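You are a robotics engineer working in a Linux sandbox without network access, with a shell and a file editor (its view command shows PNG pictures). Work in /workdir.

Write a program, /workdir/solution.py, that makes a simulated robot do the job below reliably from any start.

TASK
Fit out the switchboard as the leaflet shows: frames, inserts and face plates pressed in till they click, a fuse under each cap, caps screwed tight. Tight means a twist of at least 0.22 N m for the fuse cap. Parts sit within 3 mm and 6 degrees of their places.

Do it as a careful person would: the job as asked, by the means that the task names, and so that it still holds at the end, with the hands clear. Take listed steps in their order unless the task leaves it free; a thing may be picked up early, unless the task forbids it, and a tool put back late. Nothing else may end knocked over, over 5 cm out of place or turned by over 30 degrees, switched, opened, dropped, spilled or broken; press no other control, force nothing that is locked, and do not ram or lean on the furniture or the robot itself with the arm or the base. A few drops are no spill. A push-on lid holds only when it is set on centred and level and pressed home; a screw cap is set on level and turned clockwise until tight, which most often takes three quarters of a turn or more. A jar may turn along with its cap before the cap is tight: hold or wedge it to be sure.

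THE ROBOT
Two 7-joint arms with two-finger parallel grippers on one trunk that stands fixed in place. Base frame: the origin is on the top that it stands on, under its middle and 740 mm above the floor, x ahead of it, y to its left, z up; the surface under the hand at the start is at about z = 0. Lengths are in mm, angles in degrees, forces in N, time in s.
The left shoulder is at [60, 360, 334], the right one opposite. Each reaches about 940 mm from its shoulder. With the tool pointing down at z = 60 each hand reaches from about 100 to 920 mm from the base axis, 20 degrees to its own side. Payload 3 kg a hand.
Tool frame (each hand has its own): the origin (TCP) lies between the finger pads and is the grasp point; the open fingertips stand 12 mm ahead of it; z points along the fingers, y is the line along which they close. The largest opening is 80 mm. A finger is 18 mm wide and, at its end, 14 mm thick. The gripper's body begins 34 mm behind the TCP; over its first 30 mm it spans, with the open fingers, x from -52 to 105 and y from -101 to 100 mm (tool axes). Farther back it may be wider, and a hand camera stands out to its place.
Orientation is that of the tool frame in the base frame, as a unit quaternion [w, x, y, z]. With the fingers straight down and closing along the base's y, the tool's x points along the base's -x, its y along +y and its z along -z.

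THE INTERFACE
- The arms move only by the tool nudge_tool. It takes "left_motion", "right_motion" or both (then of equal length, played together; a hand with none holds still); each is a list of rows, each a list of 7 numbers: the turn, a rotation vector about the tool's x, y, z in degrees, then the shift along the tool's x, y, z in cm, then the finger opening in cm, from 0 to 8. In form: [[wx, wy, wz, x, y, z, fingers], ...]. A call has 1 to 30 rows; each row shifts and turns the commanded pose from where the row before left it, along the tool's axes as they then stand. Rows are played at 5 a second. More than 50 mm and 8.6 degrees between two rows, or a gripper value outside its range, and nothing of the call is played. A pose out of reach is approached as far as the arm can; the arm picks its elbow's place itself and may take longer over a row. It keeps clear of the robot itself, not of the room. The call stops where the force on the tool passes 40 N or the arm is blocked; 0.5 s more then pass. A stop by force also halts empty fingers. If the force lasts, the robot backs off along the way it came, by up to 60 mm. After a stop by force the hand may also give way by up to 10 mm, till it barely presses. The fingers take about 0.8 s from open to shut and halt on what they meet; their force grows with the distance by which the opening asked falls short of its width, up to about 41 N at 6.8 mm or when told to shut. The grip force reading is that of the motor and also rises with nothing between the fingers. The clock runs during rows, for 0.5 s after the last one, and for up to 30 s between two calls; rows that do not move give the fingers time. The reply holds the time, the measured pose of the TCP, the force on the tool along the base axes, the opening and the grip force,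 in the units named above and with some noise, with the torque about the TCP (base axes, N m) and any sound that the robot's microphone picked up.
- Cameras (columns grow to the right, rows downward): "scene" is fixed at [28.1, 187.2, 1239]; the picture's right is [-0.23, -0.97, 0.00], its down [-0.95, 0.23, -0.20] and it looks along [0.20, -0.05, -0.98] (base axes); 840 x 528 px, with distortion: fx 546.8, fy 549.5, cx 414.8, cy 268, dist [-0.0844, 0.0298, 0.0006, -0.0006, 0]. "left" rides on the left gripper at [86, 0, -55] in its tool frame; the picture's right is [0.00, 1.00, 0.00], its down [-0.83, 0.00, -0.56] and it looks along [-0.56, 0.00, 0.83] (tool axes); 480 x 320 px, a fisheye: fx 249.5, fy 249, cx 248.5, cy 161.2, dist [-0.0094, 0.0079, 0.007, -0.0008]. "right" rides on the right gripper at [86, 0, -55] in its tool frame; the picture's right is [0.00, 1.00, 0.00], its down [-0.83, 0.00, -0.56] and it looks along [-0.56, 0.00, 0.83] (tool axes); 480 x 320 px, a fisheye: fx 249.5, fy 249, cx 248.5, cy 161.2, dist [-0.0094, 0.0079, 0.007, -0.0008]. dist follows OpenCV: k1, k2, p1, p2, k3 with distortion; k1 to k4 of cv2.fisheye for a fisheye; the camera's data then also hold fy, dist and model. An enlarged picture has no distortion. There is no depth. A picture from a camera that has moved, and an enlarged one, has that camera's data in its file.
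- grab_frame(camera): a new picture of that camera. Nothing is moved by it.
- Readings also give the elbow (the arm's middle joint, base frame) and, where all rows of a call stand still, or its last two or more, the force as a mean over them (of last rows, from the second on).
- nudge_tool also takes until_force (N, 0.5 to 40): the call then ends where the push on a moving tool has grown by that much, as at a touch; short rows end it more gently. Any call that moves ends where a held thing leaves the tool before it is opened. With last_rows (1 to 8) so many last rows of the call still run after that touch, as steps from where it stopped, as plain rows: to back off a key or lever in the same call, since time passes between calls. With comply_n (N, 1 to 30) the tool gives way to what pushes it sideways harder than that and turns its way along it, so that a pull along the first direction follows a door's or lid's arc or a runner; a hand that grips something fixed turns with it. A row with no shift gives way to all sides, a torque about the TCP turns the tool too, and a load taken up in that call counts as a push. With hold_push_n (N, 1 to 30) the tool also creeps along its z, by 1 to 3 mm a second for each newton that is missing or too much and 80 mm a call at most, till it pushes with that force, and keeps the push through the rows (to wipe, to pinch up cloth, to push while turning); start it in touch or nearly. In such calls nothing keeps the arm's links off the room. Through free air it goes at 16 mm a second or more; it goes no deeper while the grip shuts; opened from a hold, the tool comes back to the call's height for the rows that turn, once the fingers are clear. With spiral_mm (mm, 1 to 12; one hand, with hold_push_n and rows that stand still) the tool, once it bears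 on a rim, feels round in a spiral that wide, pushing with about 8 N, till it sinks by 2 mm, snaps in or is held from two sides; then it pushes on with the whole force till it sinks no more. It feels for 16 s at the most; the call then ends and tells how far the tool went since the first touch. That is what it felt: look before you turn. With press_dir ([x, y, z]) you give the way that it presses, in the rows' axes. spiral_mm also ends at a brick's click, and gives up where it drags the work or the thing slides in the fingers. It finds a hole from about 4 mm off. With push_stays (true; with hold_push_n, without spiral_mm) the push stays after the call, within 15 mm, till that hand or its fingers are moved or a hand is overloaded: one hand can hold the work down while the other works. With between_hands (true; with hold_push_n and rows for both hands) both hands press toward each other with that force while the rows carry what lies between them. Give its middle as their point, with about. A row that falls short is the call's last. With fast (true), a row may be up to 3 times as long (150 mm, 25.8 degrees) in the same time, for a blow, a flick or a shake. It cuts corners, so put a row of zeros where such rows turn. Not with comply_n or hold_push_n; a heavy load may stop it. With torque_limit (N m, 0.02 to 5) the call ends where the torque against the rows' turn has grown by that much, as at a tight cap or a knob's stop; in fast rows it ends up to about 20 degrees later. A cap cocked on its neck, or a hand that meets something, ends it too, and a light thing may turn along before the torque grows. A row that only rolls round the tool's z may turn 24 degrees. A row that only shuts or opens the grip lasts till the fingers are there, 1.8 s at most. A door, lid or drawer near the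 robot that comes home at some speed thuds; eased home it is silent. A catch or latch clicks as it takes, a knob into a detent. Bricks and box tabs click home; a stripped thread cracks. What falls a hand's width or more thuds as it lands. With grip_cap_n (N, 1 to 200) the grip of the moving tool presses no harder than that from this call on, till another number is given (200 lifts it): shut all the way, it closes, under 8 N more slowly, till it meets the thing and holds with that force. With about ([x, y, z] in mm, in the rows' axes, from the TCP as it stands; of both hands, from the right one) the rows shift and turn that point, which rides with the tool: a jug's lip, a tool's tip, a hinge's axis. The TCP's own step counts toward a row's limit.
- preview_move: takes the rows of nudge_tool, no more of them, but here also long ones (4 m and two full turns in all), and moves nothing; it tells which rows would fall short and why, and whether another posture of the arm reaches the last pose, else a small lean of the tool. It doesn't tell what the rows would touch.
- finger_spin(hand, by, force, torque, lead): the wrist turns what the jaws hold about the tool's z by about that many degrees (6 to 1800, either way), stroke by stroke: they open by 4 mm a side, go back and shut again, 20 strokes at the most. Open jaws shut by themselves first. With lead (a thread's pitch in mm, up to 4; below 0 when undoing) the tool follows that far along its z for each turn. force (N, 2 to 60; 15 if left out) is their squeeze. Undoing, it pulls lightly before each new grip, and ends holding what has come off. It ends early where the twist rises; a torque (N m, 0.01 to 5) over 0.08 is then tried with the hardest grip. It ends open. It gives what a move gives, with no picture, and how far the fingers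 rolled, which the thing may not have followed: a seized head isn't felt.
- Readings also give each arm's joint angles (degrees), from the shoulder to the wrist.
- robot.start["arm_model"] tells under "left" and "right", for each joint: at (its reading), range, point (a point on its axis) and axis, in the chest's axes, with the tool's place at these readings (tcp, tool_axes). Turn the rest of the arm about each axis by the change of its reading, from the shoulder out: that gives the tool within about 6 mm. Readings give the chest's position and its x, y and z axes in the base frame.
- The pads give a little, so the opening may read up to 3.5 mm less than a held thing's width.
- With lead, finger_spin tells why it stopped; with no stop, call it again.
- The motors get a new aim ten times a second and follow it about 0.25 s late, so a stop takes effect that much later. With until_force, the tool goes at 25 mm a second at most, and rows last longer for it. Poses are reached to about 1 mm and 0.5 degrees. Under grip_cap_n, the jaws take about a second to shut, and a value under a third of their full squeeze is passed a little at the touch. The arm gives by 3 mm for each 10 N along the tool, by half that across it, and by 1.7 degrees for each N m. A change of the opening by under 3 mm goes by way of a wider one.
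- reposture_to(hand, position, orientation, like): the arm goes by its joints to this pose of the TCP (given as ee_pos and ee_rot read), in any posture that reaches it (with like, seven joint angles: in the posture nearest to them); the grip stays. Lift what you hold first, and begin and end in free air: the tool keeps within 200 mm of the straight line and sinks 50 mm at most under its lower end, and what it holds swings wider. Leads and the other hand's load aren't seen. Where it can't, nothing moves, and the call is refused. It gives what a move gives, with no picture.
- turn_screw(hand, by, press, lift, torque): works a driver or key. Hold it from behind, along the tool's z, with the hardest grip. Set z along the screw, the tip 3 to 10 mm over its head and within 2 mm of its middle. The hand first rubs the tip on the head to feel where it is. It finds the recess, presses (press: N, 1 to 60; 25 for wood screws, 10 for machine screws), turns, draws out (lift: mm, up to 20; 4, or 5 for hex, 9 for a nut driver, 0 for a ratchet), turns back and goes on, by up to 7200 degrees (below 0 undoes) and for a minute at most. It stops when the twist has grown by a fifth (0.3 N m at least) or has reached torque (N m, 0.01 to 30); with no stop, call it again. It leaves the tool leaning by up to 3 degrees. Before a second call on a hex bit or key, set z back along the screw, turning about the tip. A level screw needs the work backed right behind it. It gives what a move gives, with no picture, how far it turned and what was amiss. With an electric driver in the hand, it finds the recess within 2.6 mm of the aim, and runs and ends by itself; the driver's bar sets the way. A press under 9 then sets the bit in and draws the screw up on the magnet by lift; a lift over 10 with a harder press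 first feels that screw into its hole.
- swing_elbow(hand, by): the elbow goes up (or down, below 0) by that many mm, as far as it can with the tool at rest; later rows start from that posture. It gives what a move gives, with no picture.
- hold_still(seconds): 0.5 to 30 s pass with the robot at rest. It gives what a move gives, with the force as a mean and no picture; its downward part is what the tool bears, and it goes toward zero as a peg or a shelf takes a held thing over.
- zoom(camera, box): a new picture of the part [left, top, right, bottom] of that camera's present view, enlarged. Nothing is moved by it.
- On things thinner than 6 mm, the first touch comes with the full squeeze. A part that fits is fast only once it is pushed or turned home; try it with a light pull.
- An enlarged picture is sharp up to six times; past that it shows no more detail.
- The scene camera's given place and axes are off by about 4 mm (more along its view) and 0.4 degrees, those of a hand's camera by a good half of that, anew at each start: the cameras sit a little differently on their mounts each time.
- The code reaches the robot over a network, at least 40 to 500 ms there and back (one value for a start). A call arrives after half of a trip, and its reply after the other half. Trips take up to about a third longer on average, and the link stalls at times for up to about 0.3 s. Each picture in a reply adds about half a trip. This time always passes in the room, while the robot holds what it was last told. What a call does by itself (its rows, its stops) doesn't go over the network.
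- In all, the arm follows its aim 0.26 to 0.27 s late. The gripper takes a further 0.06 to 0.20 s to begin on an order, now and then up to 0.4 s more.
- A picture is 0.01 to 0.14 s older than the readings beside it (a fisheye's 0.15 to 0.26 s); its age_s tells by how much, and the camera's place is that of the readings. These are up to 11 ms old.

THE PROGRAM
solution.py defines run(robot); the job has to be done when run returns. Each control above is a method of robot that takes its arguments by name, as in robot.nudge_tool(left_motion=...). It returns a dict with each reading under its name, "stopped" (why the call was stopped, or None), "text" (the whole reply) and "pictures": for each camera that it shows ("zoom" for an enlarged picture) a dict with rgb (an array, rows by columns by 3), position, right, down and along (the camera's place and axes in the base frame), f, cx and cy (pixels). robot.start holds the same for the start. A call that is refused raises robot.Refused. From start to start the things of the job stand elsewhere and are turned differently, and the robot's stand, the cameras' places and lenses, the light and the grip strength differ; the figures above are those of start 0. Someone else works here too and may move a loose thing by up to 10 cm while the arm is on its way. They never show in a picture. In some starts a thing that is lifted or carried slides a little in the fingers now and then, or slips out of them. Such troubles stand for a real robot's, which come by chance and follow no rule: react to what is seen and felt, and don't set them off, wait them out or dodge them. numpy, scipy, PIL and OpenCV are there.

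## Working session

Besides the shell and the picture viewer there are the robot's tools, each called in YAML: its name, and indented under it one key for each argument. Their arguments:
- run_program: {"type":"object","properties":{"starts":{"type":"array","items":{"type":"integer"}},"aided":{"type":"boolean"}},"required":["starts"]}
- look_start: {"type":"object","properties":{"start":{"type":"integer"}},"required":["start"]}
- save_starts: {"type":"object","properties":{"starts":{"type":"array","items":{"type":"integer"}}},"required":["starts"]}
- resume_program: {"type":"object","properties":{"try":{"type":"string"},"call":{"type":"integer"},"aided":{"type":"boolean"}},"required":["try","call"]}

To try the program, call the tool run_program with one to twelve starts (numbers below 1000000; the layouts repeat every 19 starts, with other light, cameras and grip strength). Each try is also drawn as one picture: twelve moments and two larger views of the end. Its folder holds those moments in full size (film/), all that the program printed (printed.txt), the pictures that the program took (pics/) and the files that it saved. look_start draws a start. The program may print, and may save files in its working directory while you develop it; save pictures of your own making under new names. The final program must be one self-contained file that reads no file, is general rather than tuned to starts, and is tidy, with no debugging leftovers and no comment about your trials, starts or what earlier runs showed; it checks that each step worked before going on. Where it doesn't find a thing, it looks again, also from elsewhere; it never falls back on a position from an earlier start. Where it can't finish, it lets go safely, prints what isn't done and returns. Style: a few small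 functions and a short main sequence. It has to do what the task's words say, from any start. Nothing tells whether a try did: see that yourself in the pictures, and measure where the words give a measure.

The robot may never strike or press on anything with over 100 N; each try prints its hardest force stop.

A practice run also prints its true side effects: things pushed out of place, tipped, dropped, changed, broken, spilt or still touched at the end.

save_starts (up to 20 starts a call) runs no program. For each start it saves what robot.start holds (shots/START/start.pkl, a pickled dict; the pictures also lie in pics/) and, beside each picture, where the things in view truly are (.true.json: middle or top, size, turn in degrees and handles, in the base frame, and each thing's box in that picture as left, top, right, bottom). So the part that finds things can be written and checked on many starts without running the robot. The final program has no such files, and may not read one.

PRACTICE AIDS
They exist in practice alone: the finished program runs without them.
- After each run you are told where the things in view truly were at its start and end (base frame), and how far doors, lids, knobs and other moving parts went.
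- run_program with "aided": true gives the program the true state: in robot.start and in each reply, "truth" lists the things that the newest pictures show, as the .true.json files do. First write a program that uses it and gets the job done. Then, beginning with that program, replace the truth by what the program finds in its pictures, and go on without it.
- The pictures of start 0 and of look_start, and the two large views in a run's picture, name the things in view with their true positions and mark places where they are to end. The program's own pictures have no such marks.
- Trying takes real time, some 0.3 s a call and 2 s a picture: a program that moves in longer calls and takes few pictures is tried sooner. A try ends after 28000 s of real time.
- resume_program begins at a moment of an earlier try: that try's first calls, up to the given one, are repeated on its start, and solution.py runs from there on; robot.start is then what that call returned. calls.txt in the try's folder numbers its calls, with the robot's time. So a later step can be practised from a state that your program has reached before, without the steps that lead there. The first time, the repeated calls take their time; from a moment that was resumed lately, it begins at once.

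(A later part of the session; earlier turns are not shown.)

```bash
cd /workdir; ls dev dev/src; wc -l dev/src/*; cat dev/build; cat dev/tail.py
```

```text
dev:
__pycache__
ba_board.py
ba_board2.py
ba_parts.py
build
cal2.npy
data.py
ex.py
exp
exphead.py
fit.py
fitshape.py
geo.py
kin.py
lib.py
log
mont.py
py
res
src
src_036
tail.py

dev/src:
a_geometry.py
b_things.py
c_kinematics.py
d_vision.py
e_room.py
f_arm.py
g_looking.py
h_handling.py
i_job.py
  160 dev/src/a_geometry.py
   82 dev/src/b_things.py
   80 dev/src/c_kinematics.py
  205 dev/src/d_vision.py
  201 dev/src/e_room.py
  210 dev/src/f_arm.py
  149 dev/src/g_looking.py
  210 dev/src/h_handling.py
  209 dev/src/i_job.py
 1506 total
#!/bin/bash
cd /workdir; cat dev/src/[a-i]_*.py > solution.py; [ "$1" = final ] || cat dev/tail.py >> solution.py; python -m pyflakes solution.py 2>/dev/null; python -c "import solution" && wc -l solution.py


# ================================================================ DEV TAIL
import time as _time, pickle as _pickle, traceback as _tb
np.set_printoptions(precision=2, suppress=True, linewidth=200)
_S = dict(t=0, n=0, k=0, arms=None, room=None, log=[])
def _log(*a):
    _S['log'].append(f"[{_S['n']:3d} {_S['t']:6.1f}] " + ' '.join(str(x) for x in a))
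    open('log.txt', 'w').write('\n'.join(_S['log']) + '\n')
class _Robot:
    def __init__(s, r): s.r = r; s.start = r.start; s.Refused = r.Refused
    def __getattr__(s, name):
        def call(**k):
            try: r = getattr(s.r, name)(**k)
            except s.r.Refused as e:
                _log('REFUSED', name, e, [a.joints for a in _S['arms'] if a.side == k.get('hand')], np.array(k.get('like', [])), np.array(k.get('position', []))); raise
            _S['n'] += 1; _S['t'] = r.get('time_s', _S['t'])
            side = k.get('hand') or ('left' if 'left_motion' in k else 'right')
            extra = [l for l in r['text'].split('\n') if l and not l.startswith(('left_', 'right_', 'left joint', 'right joint', 'chest', 'time_s', 'head', 'stops so', 'stopped'))]
            if name != 'zoom' and (r['stopped'] or extra or k.get('until_force') or _S.get('ref') is not None and r[side + '_ee_pos'][2] < _S['ref'][2] + 26):
                _log('   ', name[:6], side[0], *(f'{a[:6]}={b}' for a, b in k.items() if a in ('until_force', 'spiral_mm', 'by')), *(['rel', (r[side + '_ee_pos'] - _S['ref']).round(1)] if _S.get('ref') is not None else [r[side + '_ee_pos']]), 'F', r[side + '_contact_force'], 'w', r[side + '_grip_width'], (r['stopped'] or '').replace('the force on the tool', 'F').replace('stopped in row', 'row').replace(f' ({side} hand)', '')[:34], *[e[:150].replace(f'the {side} tool went since the first touch', 'went') for e in extra])
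            return r
        return call
def _overlay(tag, picture, pairs):
    im = cv2.resize(picture.rgb, None, fx=2, fy=2).clip(0, 255).astype('u1')[..., ::-1].copy()
    for sight, pose, col in pairs:
        for u in sight.pixels(pose): cv2.circle(im, tuple(((u + .5) * 2 * 16 - 8).round().astype(int).tolist()), 20, col, -1, cv2.LINE_AA, 4)
    _S['k'] += 1; cv2.imwrite(f"o{_S['n']:03d}_{_S['k']}_{tag}.jpg", im)
def _wrap(name):
    def deco(f):
        inner = globals()[name]; globals()[name] = lambda *a, **k: f(inner, *a, **k)
    return deco
@_wrap('measure')
def _(f, picture, thing, others, pivot, span):
    pose, sup = f(picture, thing, others, pivot, span)
    if thing.shape is not BOARD: _log('  measure', getattr(thing, 'name', 'board'), unmove(inv(pivot) @ pose @ inv(thing.pose) @ pivot), 'sup %.2f' % sup)
    s = Sight(picture, Thing(thing.shape, pose), others)
    if len(s.points): _overlay(getattr(thing, 'kind', 'board'), picture, [(s, pose, (0, 255, 255))])
    return pose, sup
@_wrap('colour_of')
def _(f, picture, part):
    c = f(picture, part)
    if c.groove is not None and part.kind == 'insert': _log('  colour', np.array(c))
    return c
@_wrap('aim_at')
def _(f, arm, room, seat):
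    seen = f(arm, room, seat); _S['ref'] = (seen @ inv(arm.load.pose))[:3, 3]; _log('  seat', unmove(inv(seat) @ seen), 'level %.1f' % _S['ref'][2]); return seen
@_wrap('settle')
def _(f, sights, poses, pivot, spread):
    m = f(sights, poses, pivot, spread)
    if spread[2] == .05: _overlay('seat', sights[0].picture, [(s, m @ p, (255, 0, 255)) for s, p in zip(sights, poses)])
    return m
@_wrap('calibrate')
def _(f, arm, board):
    f(arm, board); _log('calibrated', arm.side, unmove(arm.camera_fix), unmove(board.pose))
@_wrap('survey')
def _(f, arms, room):
    _S['arms'], _S['room'] = arms, room
    if arms[0].robot.start['time_s'] > 0:
        d = _pickle.load(open('/workdir/resume.pkl', 'rb')); _S['n'] = d['n']
        room.fixed[3:] = [Thing(tuple(Prism(*q) for q in s), p) for s, p in d['fixed'][3:]]; room.board = room.fixed[5]; room.board.shape = BOARD
        room.table, room.floor, room.trail = d['table'], d['floor'], d['trail']
        room.loose, room.fitted = ([Part(SHAPES[k], p, k, s, Colour(*c)) for k, p, s, c in d[key]] for key in ('loose', 'fitted'))
        for a, v in zip(arms, d['arms']): a.camera_fix, a.wood, a.opening = v
        _S['skip'] = len(room.fitted)
    else: f(arms, room)
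    _log('survey', [(p.name, p.middle[:2].round().tolist(), round(float(p.score), 2)) for p in room.loose])
@_wrap('look_down')
def _(f, arms, x, y, h, r):
    p = f(arms, x, y, h, r); _log('  look', round(x), round(y), None if p is None else p.pose[:3, 3].round()); return p
@_wrap('find')
def _(f, arms, room, name, cost):
    _S['ref'] = None; p = f(arms, room, name, cost); p and _log('found', p.name, unmove(p.pose).round(1), 'score %.2f' % p.score, np.array(p.colour, float)); return p
@_wrap('plan_grasp')
def _(f, *a):
    g = f(*a)
    if g.arm is None or a[2] not in a[1].loose: return g
    _log('  grasp', g.arm.side, 'cost %.0f' % g.cost, 'w', g.width, g.opening, 'ready' if g.ready else 'STAGE', 'z', g.tool[:3, 2], 'hover', g.hover, g.posture.round()); return g
@_wrap('set_down')
def _(f, arm, room, seat):
    f(arm, room, seat); _log('  set down', unmove(room.loose[-1].pose).round(1))
@_wrap('do_step')
def _(f, arms, room, name, seat):
    if _S.get('skip'): _S['skip'] -= 1; return
    _log('STEP', name, unmove(seat)[:3].round(1))
    plain = lambda ps: [(p.kind, p.pose, p.score, tuple(p.colour)) for p in ps]
    _pickle.dump(dict(n=_S['n'], t=_S['t'], fixed=[([tuple(q) for q in t.shape], t.pose) for t in room.fixed], table=room.table, floor=room.floor, loose=plain(room.loose), fitted=plain(room.fitted),
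        trail=room.trail, arms=[(a.camera_fix, a.wood, a.opening) for a in arms]), open(f'state{len(room.fitted):02d}.pkl', 'wb'))
    f(arms, room, name, seat)
_print = print
def print(*a): _log('PRINT', *a); _print(f"[{_S['n']} {_S['t']:.0f}]", *a)
@_wrap('run')
def _(f, robot):
    t = _time.time()
    try: f(_Robot(robot))
    except Exception: _log(_tb.format_exc()); raise
    _print('fitted', len(_S['room'].fitted), 'calls', _S['n'], 'sim', _S['t'], 'real', round(_time.time() - t), 'cpu', round(_time.process_time()))
```

```bash
cd /workdir; cat dev/src/a_geometry.py dev/src/b_things.py dev/src/c_kinematics.py
```

```text
"""Fits out the switchboard in the leaflet's order: frames, inserts, face plates, fuses, caps.

Every thing is a union of rounded prisms. The same shapes serve to find it in the hand cameras'
pictures, to measure how it sits in the fingers, and to keep the arms clear of it.
Lengths are in mm, angles in degrees, poses are 4 x 4 matrices in the base frame.
"""
from contextlib import suppress
from dataclasses import dataclass, field, replace
from functools import lru_cache
from itertools import product
from typing import NamedTuple

import cv2
import numpy as np
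from scipy.ndimage import gaussian_filter, map_coordinates
from scipy.optimize import least_squares
from scipy.sparse.csgraph import shortest_path
from scipy.spatial.distance import cdist
from scipy.spatial.transform import Rotation

inv = np.linalg.inv
random = np.random.default_rng(0)


class Trouble(Exception):
    """A step did not work out."""


class Misfit(Trouble):
    """A part goes into a seat, but is not the one that holds there."""


# ---------------------------------------------------------------- poses and shapes

def move(x=0., y=0., z=0., rx=0., ry=0., rz=0.):
    """The pose (or array of poses) with this shift and this rotation vector."""
    v = np.stack(np.broadcast_arrays(x, y, z, rx, ry, rz), -1)
    pose = np.tile(np.eye(4), (*v.shape[:-1], 1, 1))
    pose[..., :3, :3] = Rotation.from_rotvec(v[..., 3:], degrees=True).as_matrix()
    pose[..., :3, 3] = v[..., :3]
    return pose


def unmove(pose):
    return np.r_[pose[:3, 3], Rotation.from_matrix(pose[:3, :3]).as_rotvec(degrees=True)]


def apply(pose, points):
    return points @ pose[..., :3, :3].swapaxes(-1, -2) + pose[..., None, :3, 3]


def unit(v):
    return v / np.linalg.norm(v, axis=-1, keepdims=True)


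def dot(a, b):
    return (a * b).sum(-1)


class Prism(NamedTuple):
    """An upright prism with rounded corners. A shape is a tuple of them, added or cut out from above in turn."""
    length: float
    width: float
    bottom: float
    top: float
    radius: float = 0.
    x: float = 0.
    y: float = 0.
    hole: bool = False
    painted: bool = False


def disc(diameter, bottom, top, **place):
    return Prism(diameter, diameter, bottom, top, diameter / 2, **place)


def depth(shape, points):
    """Signed distance from a shape to points in its frame."""
    total = np.full(points.shape[:-1], np.inf)
    for p in shape:
        a = abs(points[..., 0] - p.x) - p.length / 2 + p.radius
        b = abs(points[..., 1] - p.y) - p.width / 2 + p.radius
        side = np.hypot(a.clip(0), b.clip(0)) + np.maximum(a, b).clip(None, 0) - p.radius
        end = np.maximum(p.bottom - points[..., 2], -np.inf if p.hole else points[..., 2] - p.top)
        d = np.hypot(side.clip(0), end.clip(0)) + np.maximum(side, end).clip(None, 0)
        total = np.maximum(total, -d) if p.hole else np.minimum(total, d)
    return total


@lru_cache(None)
def outline(p, z, step=4.):
    """Points round a prism at height z, and the normals that point out of the material there."""
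    rows = []
    a, b = p.length / 2 - p.radius, p.width / 2 - p.radius
    for s in (1, -1):
        rows += [(t, s * b, 0, s) for t in np.linspace(-a, a, int(2 * a / step) + 2)[1:-1]]
        rows += [(s * a, t, s, 0) for t in np.linspace(-b, b, int(2 * b / step) + 2)[1:-1]]
    n = 4 * int(np.sqrt(p.radius) * 6 / step + 1)
    for t in (np.arange(n) + .5) * 2 * np.pi / n:
        rows.append((np.sign(np.cos(t)) * a, np.sign(np.sin(t)) * b, np.cos(t), np.sin(t)))
    x, y, nx, ny = np.array(rows).T
    normals = np.stack([nx, ny, 0 * nx], 1)
    return np.stack([x + p.x, y + p.y, 0 * x + z], 1) + p.radius * normals, -normals if p.hole else normals


def ring(x, y, radius, z=0):
    return apply(move(x, y, z), outline(disc(2 * radius, 0, 0), 0, 10)[0])


@lru_cache(None)
def cloud(shape):
    """Points that fill a shape closely enough to test it for collisions."""
    points = []
    for p in solids(shape):
        spread = lambda middle, size, step: middle + np.linspace(-.5, .5, int(size / step) + 2) * size
        grid = np.array(list(product(spread(p.x, p.length, 14), spread(p.y, p.width, 14),
                                     spread((p.top + p.bottom) / 2, p.top - p.bottom, 30))))
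        points += [grid[depth([p], grid) < .01], outline(p, p.bottom, 14)[0], outline(p, p.top, 14)[0]]
    points = np.unique(np.vstack(points).round(1), axis=0)
    return points[depth(shape, points) < .2]


def solids(shape):
    return tuple(p for p in shape if not p.hole)


@dataclass(eq=False)
class Thing:
    shape: tuple
    pose: np.ndarray = field(default_factory=move)

    @property
    def corners(self):
        return apply(self.pose, bounds(self.shape))

    @property
    def middle(self):
        return self.corners.mean(0)

    @property
    def points(self):
        return apply(self.pose, cloud(self.shape))

    def distance(self, points, reach=40.):
        """Distance to points in the base frame, counted no farther than reach."""
        corners = self.corners
        near = ((points > corners.min(0) - reach) & (points < corners.max(0) + reach)).all(-1)
        found = np.full(near.shape, reach)
        if near.any():
            found[near] = depth(self.shape, apply(inv(self.pose), points[near])).clip(None, reach)
        return found


@lru_cache(None)
def bounds(shape):
    low = np.min([(p.x - p.length / 2, p.y - p.width / 2, p.bottom) for p in solids(shape)], 0)
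    high = np.max([(p.x + p.length / 2, p.y + p.width / 2, p.top) for p in solids(shape)], 0)
    return np.array(list(product(*zip(low, high))))


# ---------------------------------------------------------------- the things of the job

BOXES = (86, 0, -86)
SLOTS = (24.5, 0, -24.5)
HOLDERS = ((38, -178.1), (-38, -178.1))
BOARD = (Prism(155.6, 352.5, 0, 12, 3, y=-45.7),
         *(p for y in BOXES for p in (
             Prism(116, 72, 12, 52.1, 8, y=y), Prism(110, 65.6, 15, 52.1, 5, y=y, hole=True),
             *(Prism(14, 13, 12, 52.1, 2, x, y) for x in (48.5, -48.5)),
             *(disc(5.7, 40, 52.1, x=x, y=y, hole=True) for x in (48, -48)))),
         *(p for x, y in HOLDERS for p in (
             Prism(44, 44, 12, 34, 4, x, y), disc(23, 34, 46, x=x, y=y), disc(12.6, 24, 46, x=x, y=y, hole=True))),
         *(Prism(22, 22, 0, 3, y=y) for y in (141.3, -232.7)))
LEAFLET = tuple(Prism(200 - 11 * k, 425, 0, 20 * k + 20, x=5.5 * k) for k in range(14))
MAST = (disc(112, 0, 70, x=-6), Prism(205, 58, 55, 104, 8, x=-25), Prism(80, 60, 104, 800, 30, x=-22),
        Prism(220, 220, 800, 1000, 30, x=-100))
ARM_FOOT = (Prism(222, 192, 0, 25, 60, x=-38), Prism(200, 150, 25, 100, 65, x=-30), disc(126, 100, 190))
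WALL = (Prism(200, 4000, 0, 2000, x=100),)

SHAPES = {
    'frame': (Prism(108, 56, 8, 11, 6), Prism(78, 56, 0, 8), *(Prism(78, 4, 11, 14, y=y) for y in (26, -26)),
              *(Prism(20.7, 40.7, -1, 11, x=x, hole=True) for x in SLOTS)),
    'insert': (Prism(23.3, 45, 16, 25, 1.5), Prism(19.6, 39.6, 0, 16)),
    'plate': (Prism(120, 74, 0, 9, 7), Prism(73.2, 46, -1, 9, hole=True)),
    'fuse': (disc(12, 0, 35.6), disc(12, 15, 21, painted=True)),
    'cap': (disc(34, 0, 28), disc(30, 0, 30)),
    'stand': (Prism(84, 36, 0, 20, 2), *(disc(13, 4, 20, x=x, hole=True) for x in (22, -22)))}


class Rest(NamedTuple):
    """A way in which a part can rest on the table: its pose over the footprint that pictures then show."""
    kind: str
    footprint: tuple
    pose: np.ndarray = move()


RESTS = (Rest('frame', SHAPES['frame'][:1] + SHAPES['frame'][4:]), Rest('plate', SHAPES['plate']),
         Rest('insert', SHAPES['insert'][:1]), Rest('cap', (disc(34, 8, 30),)), Rest('fuse', (disc(12, 14, 28),)),
         Rest('fuse', (Prism(32, 12, 4, 8),), move(-18, 0, 6, ry=90)), Rest('stand', (Prism(84, 36, 14, 20),)))


class Colour(NamedTuple):
    """A part's top beside the table's, then how dark a socket's holes and (if close enough) a switch's groove are."""
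    strength: float = 0.
    hue: float = 0.
    light: float = np.inf
    holes: float = 0.
    groove: float = None

    def merge(self, other):
        """Of two looks at a part, the darker one has less glare."""
        darker = min(self, other, key=lambda colour: colour.light)
        return darker._replace(groove=self.groove if other.groove is None else other.groove)


@dataclass(eq=False)
class Part(Thing):
    kind: str = ''
    score: float = 0.
    colour: Colour = Colour()
    failures: int = 0

    @property
    def name(self):
        strength, hue, light, holes, groove = self.colour
        if self.kind == 'frame':
            return 'green frame' if hue < -.28 else 'grey frame' if light > 0 else 'black frame'
        if self.kind == 'insert':
            grooved = light > -.3 if groove is None else groove > .22
            return ('pilot lamp' if hue > .3 else 'bell push' if strength > -.12 else 'socket' if holes > .2
                    else 'switch' if grooved else 'blank')
        return self.kind

    @property
    def round(self):
        return self.kind in ('fuse', 'cap')

    @property
    def upright(self):
        return self.pose[2, 2] > .9


# ---------------------------------------------------------------- the arms' kinematics

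LOW = np.array([-164, -99, -164, 6, -164, -33, -209.])
HIGH = np.array([164, 99, 164, 172.5, 164, 179, 119.])
EASY = np.array([15, 0, 0, 130, 0, 55, -45.])
PARKED = np.array([0, -20, 0, 100, 0, 85, 0.])
LINKS = [(0, 334, 0), (0, 0, -90), (0, 316, 90), (82.5, 0, 90), (-82.5, 384, -90), (0, 0, 90), (88, 0, 90)]
MIRROR = {'right': np.eye(4), 'left': np.diag([1., -1, 1, 1])}
FOOT = np.array([60, -360, 0.])
TIP = 12.3
DOWN = move(rx=180)
CAMERA = move(86, 0, -55, ry=-34.2) @ move(rz=90)
# Balls that wrap the links: link, centre in its frame, radius. The first seven are shoulder and upper arm.
BALLS = np.array([
    (0, 0, 0, -130, 62), (0, 0, 0, -65, 68), (0, 0, 70, 0, 64), (0, 0, -70, 0, 64),
    (1, 0, -70, 0, 66), (1, 0, -135, 0, 62), (1, 0, -200, 0, 62),
    (2, 0, 0, -70, 62), (3, 0, 0, 55, 60), (3, 0, 0, -55, 60), (3, -75, 55, 0, 62), (3, -82, 115, 0, 62),
    (4, 0, 0, -210, 62), (4, 0, 50, -150, 50), (4, 0, -50, -150, 50), (4, 0, 75, -80, 42), (4, 0, -75, -80, 42),
    (4, 0, 70, 0, 58), (4, 0, -70, 0, 58), (5, 0, 0, 0, 60), (5, 88, 35, 0, 54), (5, 88, -10, 0, 54),
    (6, 0, 0, 70, 52), (6, 0, 60, 75, 32), (6, 0, -60, 75, 32)])


def forward(side, q):
    """The tool's pose and the centres of the links' balls, for one or many sets of joint readings."""
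    angles = np.radians(q * [1, 1, 1, -1, 1, -1, 1] + [0, 0, 0, 0, 0, 180, 0])
    pose, frames = move(*FOOT), []
    for (a, d, twist), angle in zip(LINKS, np.degrees(np.moveaxis(angles, -1, 0))):
        pose = pose @ move(a, rx=twist) @ move(z=d, rz=angle)
        frames.append(MIRROR[side] @ pose)
    frames = np.stack(frames, -3)
    balls = apply(frames[..., BALLS[:, 0], :, :], BALLS[:, None, 1:4])[..., 0, :]
    return frames[..., 6, :, :] @ move(z=207, rz=180) @ MIRROR[side], balls


def postures(side, tool):
    """All joint readings that give this tool pose, with the last joint in steps of 1.5 degrees."""
    tool = MIRROR[side] @ tool @ MIRROR[side]
    q7, bend, flip = (g.ravel() for g in np.meshgrid(np.radians(np.arange(LOW[6], HIGH[6], 1.5)), [1, -1], [1, -1]))
    mix = lambda a, u, b, v: a[:, None] * u + b[:, None] * v
    turn = lambda u, v, axis: np.arctan2(dot(np.cross(u, v), axis), dot(u, v))
    z7, x6 = tool[:3, 2], mix(-np.cos(q7), tool[:3, 0], np.sin(q7), tool[:3, 1])
    wrist = tool[:3, 3] - 207 * z7 - 88 * x6 - FOOT - [0, 0, 334]
    upper, fore = np.hypot(316, 82.5), np.hypot(384, 82.5)
    with np.errstate(invalid='ignore'):
        q4 = (np.arctan2(82.5, 316) + np.arctan2(82.5, 384)
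              + np.arccos((dot(wrist, wrist) - upper ** 2 - fore ** 2) / (2 * upper * fore)))
        along, a, b = 384 + 316 * np.cos(q4) + 82.5 * np.sin(q4), dot(wrist, x6), wrist @ z7
        q6 = np.arctan2(a, b) + bend * np.arccos(along / np.hypot(a, b))
    z5 = mix(np.sin(q6), x6, np.cos(q6), z7)
    x4 = unit(along[:, None] * z5 - wrist)
    z3, x3 = mix(-np.sin(q4), x4, np.cos(q4), z5), mix(np.cos(q4), x4, np.sin(q4), z5)
    q1, q2 = np.arctan2(flip * z3[:, 1], flip * z3[:, 0]), flip * np.arccos(z3[:, 2].clip(-1, 1))
    q3 = turn(np.stack([np.cos(q1) * np.cos(q2), np.sin(q1) * np.cos(q2), -np.sin(q2)], 1), x3, z3)
    q5 = turn(x4, mix(-np.cos(q6), x6, np.sin(q6), z7), z5)
    q = np.degrees(np.stack([q1, q2, q3, q4, q5, (q6 + np.pi / 2) % (2 * np.pi) - np.pi / 2, q7], 1))
    return q[((q > LOW + 2) & (q < HIGH - 2)).all(1)]


def strain(q):
    """How awkward a posture is: far from an easy one, or near the joints' limits."""
    room = np.minimum(q - LOW, HIGH - q)
    return (((q - EASY) * [.4, .3, .8, .3, 1, .3, .25]) ** 2 + 12 * (18 - room).clip(0) ** 2).sum(-1) / 1000


def nearest(side, tool, like):
    """The posture for this tool pose that is nearest to a given one, or None if all are far from it."""
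    q = postures(side, tool)
    change = np.linalg.norm(q - like, axis=1)
    return q[change.argmin()] if len(q) and change.min() < 60 else None


@lru_cache(None)
def hand(opening):
    """The gripper's shape in the tool frame; the finger tips come first."""
    tips = [Prism(18, 14, -9, TIP, y=s * (opening / 2 + 7)) for s in (1, -1)]
    roots = [Prism(21, 26, -34, -9, y=s * (opening / 2 + 13)) for s in (1, -1)]
    return (*tips, *roots, Prism(58, 208, -107, -33, 16), Prism(30, 56, -87, -45, x=-45),
            Prism(54, 46, -95, -40, x=54), Prism(28, 46, -95, -47, x=94))
```

```bash
cd /workdir; cat dev/src/d_vision.py
```

```text
# ---------------------------------------------------------------- finding things by their footprints

class Picture:
    """An enlarged (distortion-free) picture. fix is the camera's offset from where it is said to be."""

    def __init__(self, data, fix, fingers, wood=None):
        self.said = move(*data['position'])
        self.said[:3, :3] = Rotation.from_matrix(np.stack([data['right'], data['down'], data['along']], 1)).as_matrix()
        self.fix, self.fingers = fix, fingers
        self.focal, self.centre = data['f'], np.array([data['cx'], data['cy']]) - .5
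        rgb = cv2.GaussianBlur(data['rgb'].astype(np.float32), (0, 0), .8)
        self.shade, self.blurs = np.sqrt(rgb) * 16, {}
        r, g, b = np.moveaxis(np.log(rgb + 8), -1, 0)
        tint = np.stack([r - g, g - b], -1)
        if wood is None:
            middle = self.plan(tint, np.arange(200, 600, 4.), np.arange(-400, 400, 4.), 0)
            wood = np.median(middle[(middle > [.03, .2]).all(-1)], 0)
        alike = np.linalg.norm(tint - wood, axis=-1) < .07
        self.wood = np.median(tint[alike], 0) if alike.mean() > .1 else wood
        red, yellow = unit(self.wood)
        strength, hue = (tint - self.wood) @ [red, yellow], (tint - self.wood) @ [yellow, -red]
        odd = np.hypot(hue / np.where(hue > 0, .1, .22), strength / np.where(strength < 0, .16, .3))
        light, weight = (r + g + b) / 3, (odd < .7) + np.float32(1e-4)
        bright = (light - cv2.blur(light * weight, (161, 161)) / cv2.blur(weight, (161, 161))).clip(0)
        odd = np.hypot(odd / (cv2.dilate(odd, np.ones((7, 7))) / 2.5).clip(1), bright / .42)
        self.colour = np.stack([strength, hue, light], -1).astype(np.float32)
        self.table = (2.5 - 2 * odd).clip(0, 1).astype(np.float32)
        self.red = ((hue - .03) / .04).clip(0, 1).astype(np.float32)
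        self.blue = ((-.5 - strength) * 8 + .5).clip(0, 1).astype(np.float32)

    def slopes(self, sigma):
        """The products of the picture's slopes (xx, xy, yy) at this blur."""
        if sigma not in self.blurs:
            gx, gy = np.gradient(cv2.GaussianBlur(self.shade, (0, 0), sigma) * (sigma + 1), axis=(1, 0))
            self.blurs[sigma] = np.stack([dot(gx, gx), dot(gx, gy), dot(gy, gy)], -1)
        return self.blurs[sigma]

    @property
    def pose(self):
        return self.said @ self.fix

    def project(self, points):
        ray = apply(inv(self.pose), points)
        return ray[..., :2] / ray[..., 2:].clip(1) * self.focal + self.centre

    def holds(self, points):
        pixels = self.project(points)
        return ((pixels > 6) & (pixels < np.array(self.shade.shape[1::-1]) - 7)).all(-1)

    @staticmethod
    def sample(image, pixels):
        pixels = pixels.astype(np.float32)
        return cv2.remap(image, pixels[..., 0], pixels[..., 1], cv2.INTER_LINEAR)

    def at(self, image, points):
        pixels = self.project(points).reshape(len(points), -1, 2)
        return self.sample(image, pixels).reshape(points.shape[:-1] + image.shape[2:])

    def cover(self, things):
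        """An image that is 1 where these things are."""
        image = np.zeros_like(self.table)
        for thing in things:
            for p in solids(thing.shape):
                pixels = self.project(apply(thing.pose, bounds((p,))))
                cv2.fillConvexPoly(image, cv2.convexHull(pixels.astype(np.int32)), 1)
        return cv2.dilate(image, np.ones((9, 9)))

    def plan(self, image, x, y, z):
        """An image of this picture laid out on the level z, with x down its rows and y along them."""
        return self.at(image, np.stack(np.broadcast_arrays(x[:, None], y, z), -1))


@lru_cache(None)
def stencil(footprint, step, yaw, rim):
    """Weights that give the mean of a plan round a footprint less its mean on it."""
    half = int((np.linalg.norm(bounds(footprint)[:, :2], axis=1).max() + rim + 2 * step) / step)
    ticks = np.arange(-half, half + 1) * step
    points = np.stack(np.broadcast_arrays(ticks[:, None], ticks, 0.), -1)
    tall, points = [p._replace(bottom=-999, top=999) for p in footprint], apply(move(rz=-yaw), points)
    inside, away = (-depth(tall, points) / step + .2).clip(0, 1), depth(tall[:1], points) - 1.5
    around = (away / step + .5).clip(0, 1) * ((rim - away) / step + .5).clip(0, 1)
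    return (around / around.sum() - inside / inside.sum()).astype(np.float32)


def match_footprint(footprint, bare, x, y, yaws, least=.5, rim=5):
    """Poses where a footprint is covered and bare table lies round it, as (score, pose), best first."""
    best, turn = np.zeros_like(bare), np.zeros_like(bare)
    for yaw in yaws:
        score = cv2.filter2D(bare, -1, stencil(footprint, round(x[1] - x[0]), yaw, rim))
        turn[score > best] = yaw
        best = np.maximum(best, score)
    peaks = np.argwhere((best == cv2.dilate(best, np.ones((11, 11)))) & (best > least))
    return sorted(((best[i, j], move(x[i], y[j], rz=turn[i, j])) for i, j in peaks), key=lambda m: -m[0])


# ---------------------------------------------------------------- measuring things by their edges

@lru_cache(None)
def rims(shape):
    """Points on a shape's level edges, their directions, and a point of free air beside each."""
    found = []
    for p in shape:
        step = np.clip(min(p.length, p.width) / 14, 1.5, 4)
        for z, inward in ((p.top, -.5), (p.bottom, .5))[:1 if p.hole else 2]:
            points, normals = outline(p, z, step)
            free = lambda out, up: depth(shape, points + out * normals + [0, 0, up]) > 0
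            flush = free(.5, -inward) & ~free(-.5, -inward) & (not p.painted)
            real = free(.5, inward) & ~free(-.5, inward) & ~flush
            found.append(np.stack([points, np.cross(normals, [0, 0, 1]), points + .3 * normals + [0, 0, .3]])[:, real])
    return np.concatenate(found, 1)


def flanks(shape, eye):
    """The same for the upright edges that bound each prism as it is seen from the eye."""
    found = []
    for p in (p for p in solids(shape) if not p.painted):
        points, normals = outline(p, 0, .3)
        ray, middle = unit(points[:, :2] - eye[:2]), [p.x, p.y] - eye[:2]
        bearing = ray[:, 0] * middle[1] - ray[:, 1] * middle[0]
        if depth([p._replace(bottom=-999, top=999)], eye) > 0:
            for k, z in product((bearing.argmin(), bearing.argmax()), np.arange(p.bottom + 2, p.top - 1, 2)):
                found.append([points[k] + [0, 0, z], [0, 0, 1], points[k] + .3 * normals[k] + [0, 0, z]])
    return np.reshape(found, (-1, 3, 3)).swapaxes(0, 1)


class Sight:
    """The edges of a thing that a picture can show, with other things in the way."""

    def __init__(self, picture, thing, others=()):
        eye = picture.pose[:3, 3]
        points, ways, air = np.concatenate([rims(thing.shape), flanks(thing.shape, unmove(inv(thing.pose) @ picture.pose)[:3])], 1)
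        pixels, shown = picture.project(apply(thing.pose, points)), picture.holds(apply(thing.pose, points))
        air = apply(thing.pose, air[shown])[:, None]
        rays = air + unit(eye - air) * np.geomspace(1, 130, 50)[:, None]
        shown[shown] = np.min([t.distance(rays, 3.).min(1) for t in (thing, picture.fingers, *others)], 0) > .05
        self.picture, self.points = picture, points[shown]
        self.along = unit(picture.project(apply(thing.pose, points + .1 * ways)) - pixels)[shown]
        self.across = self.along[:, ::-1] * [1, -1]
        self.scale = picture.focal / np.median(apply(inv(picture.pose) @ thing.pose, self.points)[:, 2]) if shown.any() else 1.

    def pixels(self, poses):
        return self.picture.project(apply(poses, self.points))

    def support(self, poses, blur):
        """How much of the edges the picture bears out (0 to 1), with the thing at each of these poses."""
        some = slice(None, None, len(self.points) // 160 + 1)
        slopes = self.picture.slopes(max(round(blur * self.scale * 2) / 2, .5))
        xx, xy, yy = np.moveaxis(self.picture.at(slopes, apply(poses, self.points[some])), -1, 0)
        nx, ny = self.across[some].T.astype(np.float32)
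        across = np.sqrt((xx * nx * nx + 2 * xy * nx * ny + yy * ny * ny).clip(0))
        return (across / (np.sqrt(xx + yy) + 6) * across / np.sqrt(xx + yy + 1e-6)).mean(-1)

    def match(self, pose, reach):
        """For each edge point the nearest clear edge within reach, in pixels, and its weight."""
        pixels, span = self.pixels(pose), max(2., reach * self.scale)
        ticks = np.arange(-np.ceil(span) - 1, np.ceil(span) + 1.1, .5)
        lines = pixels[:, None] + ticks[:, None] * self.across[:, None]
        profile = sum(self.picture.sample(self.picture.shade, lines + k * self.along[:, None]) for k in (-2, 0, 2)) / 3
        slope, ticks = np.linalg.norm(profile[:, 2:] - profile[:, :-2], axis=2), ticks[2:-2]
        before, here, after = slope[:, :-2], slope[:, 1:-1], slope[:, 2:]
        merit = np.sqrt(here) * (here >= np.maximum(before, after)) * np.exp(-(ticks / span) ** 2)
        best = np.arange(len(pixels)), merit.argmax(1)
        a, b, c = before[best], here[best], after[best]
        offset = ticks[best[1]] + .25 * ((a - c) / np.minimum(a - 2 * b + c, -1e-6)).clip(-1, 1)
        return pixels + offset[:, None] * self.across, (merit[best] > 0) * np.minimum(1, b / 10)


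def search(sight, pose, pivot, span, step):
    """The best pose on a grid that reaches span (shifts, then turns, about the pivot's axes) to both sides."""
    local = inv(pivot) @ pose
    size = np.linalg.norm(apply(local, sight.points), axis=1).max()
    steps = [step] * 3 + [np.degrees(step / size)] * 3
    axes = [np.linspace(-s, s, 2 * int(np.ceil(s / d)) + 1) if s >= 1 else [0] for s, d in zip(span, steps)]
    poses = pivot @ move(*np.array(list(product(*axes))).T) @ local
    return poses[sight.support(poses, step / 2).argmax()]


def settle(sights, poses, pivot, spread):
    """The move of things as a group, expected within spread about the pivot, that lays their edges on the picture's."""
    x, motion = np.zeros(6), lambda x: pivot @ move(*x) @ inv(pivot)
    for reach in (1.5, 1., .6, .6):
        matches = [sight.match(motion(x) @ pose, reach) for sight, pose in zip(sights, poses)]

        def misses(x):
            return np.concatenate([dot(s.pixels(motion(x) @ pose) - pixels, s.across) / s.scale * weight / (reach / 3)
                                   for s, pose, (pixels, weight) in zip(sights, poses, matches)])

        for _ in range(3):
            miss = misses(x)
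            slopes = np.array([(misses(x + d) - miss) / 1e-3 for d in np.eye(6) * 1e-3])
            trust, pull = .2 / (1 + miss ** 2), 1 / np.square(spread).clip(1e-4)
            x = x - np.linalg.solve(slopes * trust @ slopes.T + np.diag(pull), slopes @ (trust * miss) + pull * x)
    return motion(x)


def measure(picture, thing, others, pivot, span):
    """Where a thing is, within span of where it was thought to be, and how well the picture bears that out."""
    pose, span = thing.pose, np.array(span)
    for step, limit in ((np.clip(span[0] / 4, .8, 2), span), (.8, np.minimum(span, 2.4))):
        sight = Sight(picture, Thing(thing.shape, pose), others)
        if len(sight.points) < 12:
            return thing.pose, 0.
        pose = search(sight, pose, pivot, limit, step)
    pose = settle([sight], [pose], pivot, np.minimum(span, 2)) @ pose
    return pose, sight.support(pose[None], .3)[0]
```

```bash
cd /workdir; cat dev/src/e_room.py
```

```text
# ---------------------------------------------------------------- keeping track of the room

def overlap(a, b):
    """Whether two things stand over the same bit of table."""
    sunk = lambda a, b: Thing(solids(b.shape), b.pose).distance(a.points * [1, 1, 0] + [0, 0, 5]).min()
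    return np.linalg.norm(a.middle - b.middle) < 140 and min(sunk(a, b), sunk(b, a)) < -2


def colour_of(picture, part):
    face = bounds(part.shape)[-1] * {'frame': (.85, .5, .8), 'plate': (.8, .5, 1)}.get(part.kind, (.5, .7, 1))
    on_top = lambda xs, ys: picture.at(picture.colour, apply(part.pose, np.array(list(product(xs, ys, face[2:])))))
    strength, hue, light = np.median(on_top(face[0] * np.array([1, -1]), face[1] * np.array([1, .8, -.8, -1])), 0)
    if part.kind == 'fuse':
        light = picture.at(picture.colour, apply(part.pose, np.outer((10, 26, 36), (0, 0, 1))))[:, 2].max()
    holes = on_top([0], np.r_[-12:-6, 7:13])[:, 2].mean()
    groove = on_top([0], (-5, -4, 4, 5))[:, 2].mean() - on_top([0], np.arange(-1.6, 1.7, .2))[:, 2].min()
    around = np.vstack([ring(*part.middle[:2], np.hypot(*face[:2]) + away) for away in (25, 35, 45)])
    around = around[picture.at(picture.table, around) > .8]
    wood = np.median(picture.at(picture.colour, around)[:, 2]) if len(around) > 5 else -np.inf
    close = np.linalg.norm(picture.pose[:3, 3] - part.middle) < picture.focal / 2.5
    return Colour(strength, hue, light - wood, light - holes, groove if close else None)


def spot(picture, x, y, reach):
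    """All that has the footprint of a part within reach of a point of the table."""
    for rest in RESTS:
        face = rest.footprint[0]
        bare = 1 - picture.red if rest.kind == 'stand' else np.maximum(picture.table, picture.blue)
        step = int(np.clip(min(face.length, face.width) / 8, 2, 4))
        ticks = np.arange(-reach - face.length, reach + face.length, step)
        plan = np.maximum(*(picture.plan(bare, x + ticks, y + ticks, z) for z in (face.bottom, face.top)))
        yaws = (0,) if face.length == 2 * face.radius else range(0, 180, 10 if face.length > 60 else 15)
        for score, pose in match_footprint(rest.footprint, plan, x + ticks, y + ticks, yaws):
            if abs(pose[:2, 3] - [x, y]).max() < reach:
                yield Part(SHAPES[rest.kind], pose @ rest.pose, rest.kind, score)


def slack(part, shift, turn):
    """The pivot and the span for measuring a part that rests on the table."""
    return move(*part.middle), (shift, shift, 0, 0, 0, 0 if part.round and part.upright else turn)


def confirm(picture, part, screens):
    """Check a footprint against the picture's edges and take its colour; False if it is hidden or no part."""
    rays = np.linspace(part.corners, picture.pose[:3, 3], 150)
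    if (not picture.holds(part.corners).all() or picture.fingers.distance(rays).min() < 0
            or any(screen.distance(rays.mean(1)).min() < 2 for screen in screens)):
        return False
    sight = Sight(picture, part)
    part.pose = search(sight, part.pose, *slack(part, 4, 9), 1.)
    part.score *= sight.support(part.pose[None], .5)[0]
    part.colour = colour_of(picture, part)
    return part.score > .35 and (part.kind != 'fuse' or part.colour.light > -.3)


class Room:
    """All that stands on and round the table. Hands travel above the level floor.

    trail lists the places where parts were last had or seen, mishaps the tool poses of grasps that failed.
    stray is a part that may lie any way up, views show the board without it, clicked tells whether it was heard to click.
    """

    def __init__(self):
        self.fixed = [Thing(MAST), *(Thing(ARM_FOOT, MIRROR[side] @ move(*FOOT)) for side in MIRROR)]
        self.loose, self.fitted, self.board, self.table, self.floor = [], [], None, None, LEAFLET[-1].top
        self.trail, self.mishaps, self.stray, self.views, self.clicked = [], [], None, [], False

    def __iter__(self):
        return iter(self.fixed + self.fitted + self.loose)

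    def find_table(self, pictures):
        """Find the table's corners; walls may stand behind its far edge and beside its left one."""
        x, y = np.arange(-100, 1100, 5.), np.arange(-1200, 1200, 5.)
        top = np.max([p.plan(p.table, x, y, 0) for p in pictures], 0) > .5
        rows, columns = np.nonzero(cv2.morphologyEx(top.astype(np.uint8), cv2.MORPH_OPEN, np.ones((11, 11))))
        if len(rows) < top.size / 8:
            raise Trouble('the table is not to be seen')
        self.table = np.array([[x[0], y[columns.min()]], [x[rows.max()], y[columns.max()]]])
        far, left = self.table[1] + 20
        self.fixed += [Thing(WALL, move(far)), Thing(WALL, move(0, left, rz=90))]

    def find_furniture(self, pictures):
        """Find the board and the leaflet; False if the pictures do not show both."""
        x, y = (np.arange(low, high, 4.) for low, high in self.table.T)
        blue = np.max([p.plan(p.blue, x, y, 12) for p in pictures], 0)
        bare = np.max([p.plan(p.table, x, y, 3) for p in pictures], 0)
        base = (BOARD[0], *(p._replace(hole=True) for p in solids(BOARD) if p.bottom == 12))
        boards = match_footprint(base, 1 - blue, x, y, range(0, 360, 3), .3, 12)
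        leaflets = match_footprint(LEAFLET[:1], bare, x, y, range(-44, 45, 2), .3, 20)
        if boards and leaflets:
            board = Thing(BOARD, boards[0][1])
            picture = max(pictures, key=lambda p: len(Sight(p, board).points))
            board.pose = measure(picture, board, (), board.pose, (12, 16, 0, 0, 0, 2))[0]
            self.board, self.floor = board, SHAPES['cap'][-1].top
            self.fixed += [board, Thing(tuple(p._replace(length=p.length + 12, width=p.width + 12) for p in LEAFLET), leaflets[0][1])]
        return self.board is not None

    def has_place_for(self, part):
        foot = part.middle * [1, 1, 0]
        return (((foot[:2] > self.table[0]) & (foot[:2] < self.table[1])).all()
                and min(thing.distance(foot) for thing in self.fixed) > 2)

    def update(self, picture, x, y, reach):
        """Note the loose parts that a picture shows round a point, forget those that are gone, and return the former."""
        self.loose = [p for p in self.loose if picture.at(picture.table, p.points).mean() < .9 or p.kind == 'stand']
        seen = []
        for part in filter(self.has_place_for, spot(picture, x, y, reach)):
            if confirm(picture, part, [p for p in seen if part.kind == 'fuse' != p.kind and p.score > .45]):
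                seen.append(part)
        rank = lambda part: part.score + bounds(part.shape)[-1, 1] / 100 + .1 * (not part.upright)
        for part in sorted(seen, key=rank, reverse=True):
            rivals = [p for p in self.loose if overlap(p, part)]
            for twin in (p for p in rivals if p.kind == part.kind and np.linalg.norm(p.middle - part.middle) < 8):
                twin.colour = part.colour = twin.colour.merge(part.colour)
                part.failures = twin.failures
            if all(rank(part) > rank(p) - .2 * (p.kind == part.kind and p not in seen) for p in rivals):
                self.loose = [p for p in self.loose if p not in rivals] + [part]
        return [part for part in seen if part in self.loose]

    def gap(self, thing):
        """Least distance between a thing and all in the room."""
        points = thing.points
        return min(points[:, 2].min() + 1, *(other.distance(points, 20.).min() for other in self),
                   *(thing.distance(part.points, 20.).min() for part in self.fitted + self.loose))


# ---------------------------------------------------------------- finding a part that lies any way up

def climb(merit, poses, shape, steps, tries):
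    """Better each of some poses of a shape by random moves of these sizes; returns them and their merits."""
    middle, each = move(*bounds(shape).mean(0)), np.arange(len(poses))
    scale = np.repeat([1, 80 / np.linalg.norm(np.ptp(bounds(shape), axis=0))], 3)
    for step in steps:
        moves = random.normal(0, step * scale, (tries, len(poses), 6)) * (np.arange(tries) > 0)[:, None, None]
        trials = poses @ middle @ move(*moves.reshape(-1, 6).T).reshape(tries, -1, 4, 4) @ inv(middle)
        merits = merit(trials.reshape(-1, 4, 4)).reshape(tries, -1)
        poses = trials[merits.argmax(0), each]
    return poses, merits.max(0)


def evidence(room, picture, earlier, points):
    """How far a picture speaks for (1) or against (-1) something new at each point, given an earlier one or none."""
    if earlier:
        change = np.linalg.norm(picture.at(picture.shade, points) - earlier.at(earlier.shade, points), axis=-1)
        new = (change / 20 - .7).clip(-.4, 1)
    else:
        new = 1 - picture.at(picture.cover(room), points)
    bare = picture.at(np.maximum(picture.table, picture.blue), points)
    return (new * (1 - bare) - bare) * picture.holds(points)


def rough_poses(room, shape, pairs, x, y, reach):
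    """Poses, the best first, in which a shape fills the space where pictures show something new, and rests on the room."""
    corner, step = np.array([x - reach, y - reach, -6]), 3.
    grid = corner + np.moveaxis(np.mgrid[:2 * reach:step, :2 * reach:step, :120:step], 0, -1)
    clear = np.min([grid[..., 2], *(thing.distance(grid, 6.) for thing in room)], 0)
    clear[((grid[..., :2] < room.table[0]) | (grid[..., :2] > room.table[1])).any(-1)] = -6
    new = np.mean([evidence(room, *pair, grid) for pair in pairs], 0)
    odds = (gaussian_filter(new * (clear > 0), .7) - .4).clip(0).ravel() ** 2
    if odds.sum() < .1:
        return [], []
    new, size = gaussian_filter(new, .5), np.ptp(bounds(shape), axis=0)
    points = random.uniform(*bounds(shape)[[0, -1]], (2000, 3))
    points = np.vstack([points[depth(shape, points) < 0][:60], random.permutation(cloud(shape))[:60]])

    def merit(poses):
        cells = np.moveaxis(apply(poses, points) - corner, -1, 0) / step
        fill, gaps = (map_coordinates(volume, cells, order=1, cval=-1) for volume in (new, clear))
        return fill.mean(1) + gaps.min(1).clip(None, 0) / 25 - cells[2].mean(1) * step / 250

    lean = random.choice([0, 0, 90, 180], 400) if size[0] < 60 else random.choice([0, 0, 0, 180], 400)
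    starts = grid.reshape(-1, 3)[random.choice(len(odds), 400, p=odds / odds.sum())]
    poses = move(*starts.T, rz=random.uniform(0, 360, 400)) @ move(rx=lean) @ move(rz=random.choice([0, 90], 400))
    poses, merits = climb(merit, poses @ move(*-bounds(shape).mean(0)), shape, np.geomspace(size.max() / 6, .6, 40), 6)
    return poses[np.argsort(-merits)], np.sort(merits)[::-1]


def fit_edges(room, shape, pose, pictures):
    """The pose near a given one that best lays a shape's edges on those of several pictures, and their support."""
    for blur in (1.2, .5):
        sights = [Sight(picture, Thing(shape, pose), [room.board, *room.fitted]) for picture in pictures]
        sights = [sight for sight in sights if len(sight.points) > 10]
        if len(sights) < 2:
            return pose, 0.
        merit = lambda poses: np.mean([sight.support(poses, blur) for sight in sights], 0)
        (pose,), (support,) = climb(merit, pose[None], shape, blur * np.geomspace(1.5, .4, 6), 80)
    return pose, support


def locate(room, part, pairs, x, y, reach):
    """The pose of a stray part within reach of a point, from pairs of a picture and an earlier one or none; or None."""
    found, tried = [], []
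    for pose, merit in zip(*rough_poses(room, part.shape, pairs, x, y, reach)):
        points = apply(pose, cloud(part.shape))
        if len(tried) < 16 and merit > 0 and all(
                abs(depth(part.shape, apply(inv(other), points))).max() > 3 or other[:3, 2] @ pose[:3, 2] < 0 for other in tried):
            tried.append(pose)
            found.append((*fit_edges(room, part.shape, pose, [picture for picture, _ in pairs]), merit))
    pose, support, _ = max(found, key=lambda f: f[1] + f[2] / 3, default=(None, 0, 0))
    return pose if support > .4 else None
```

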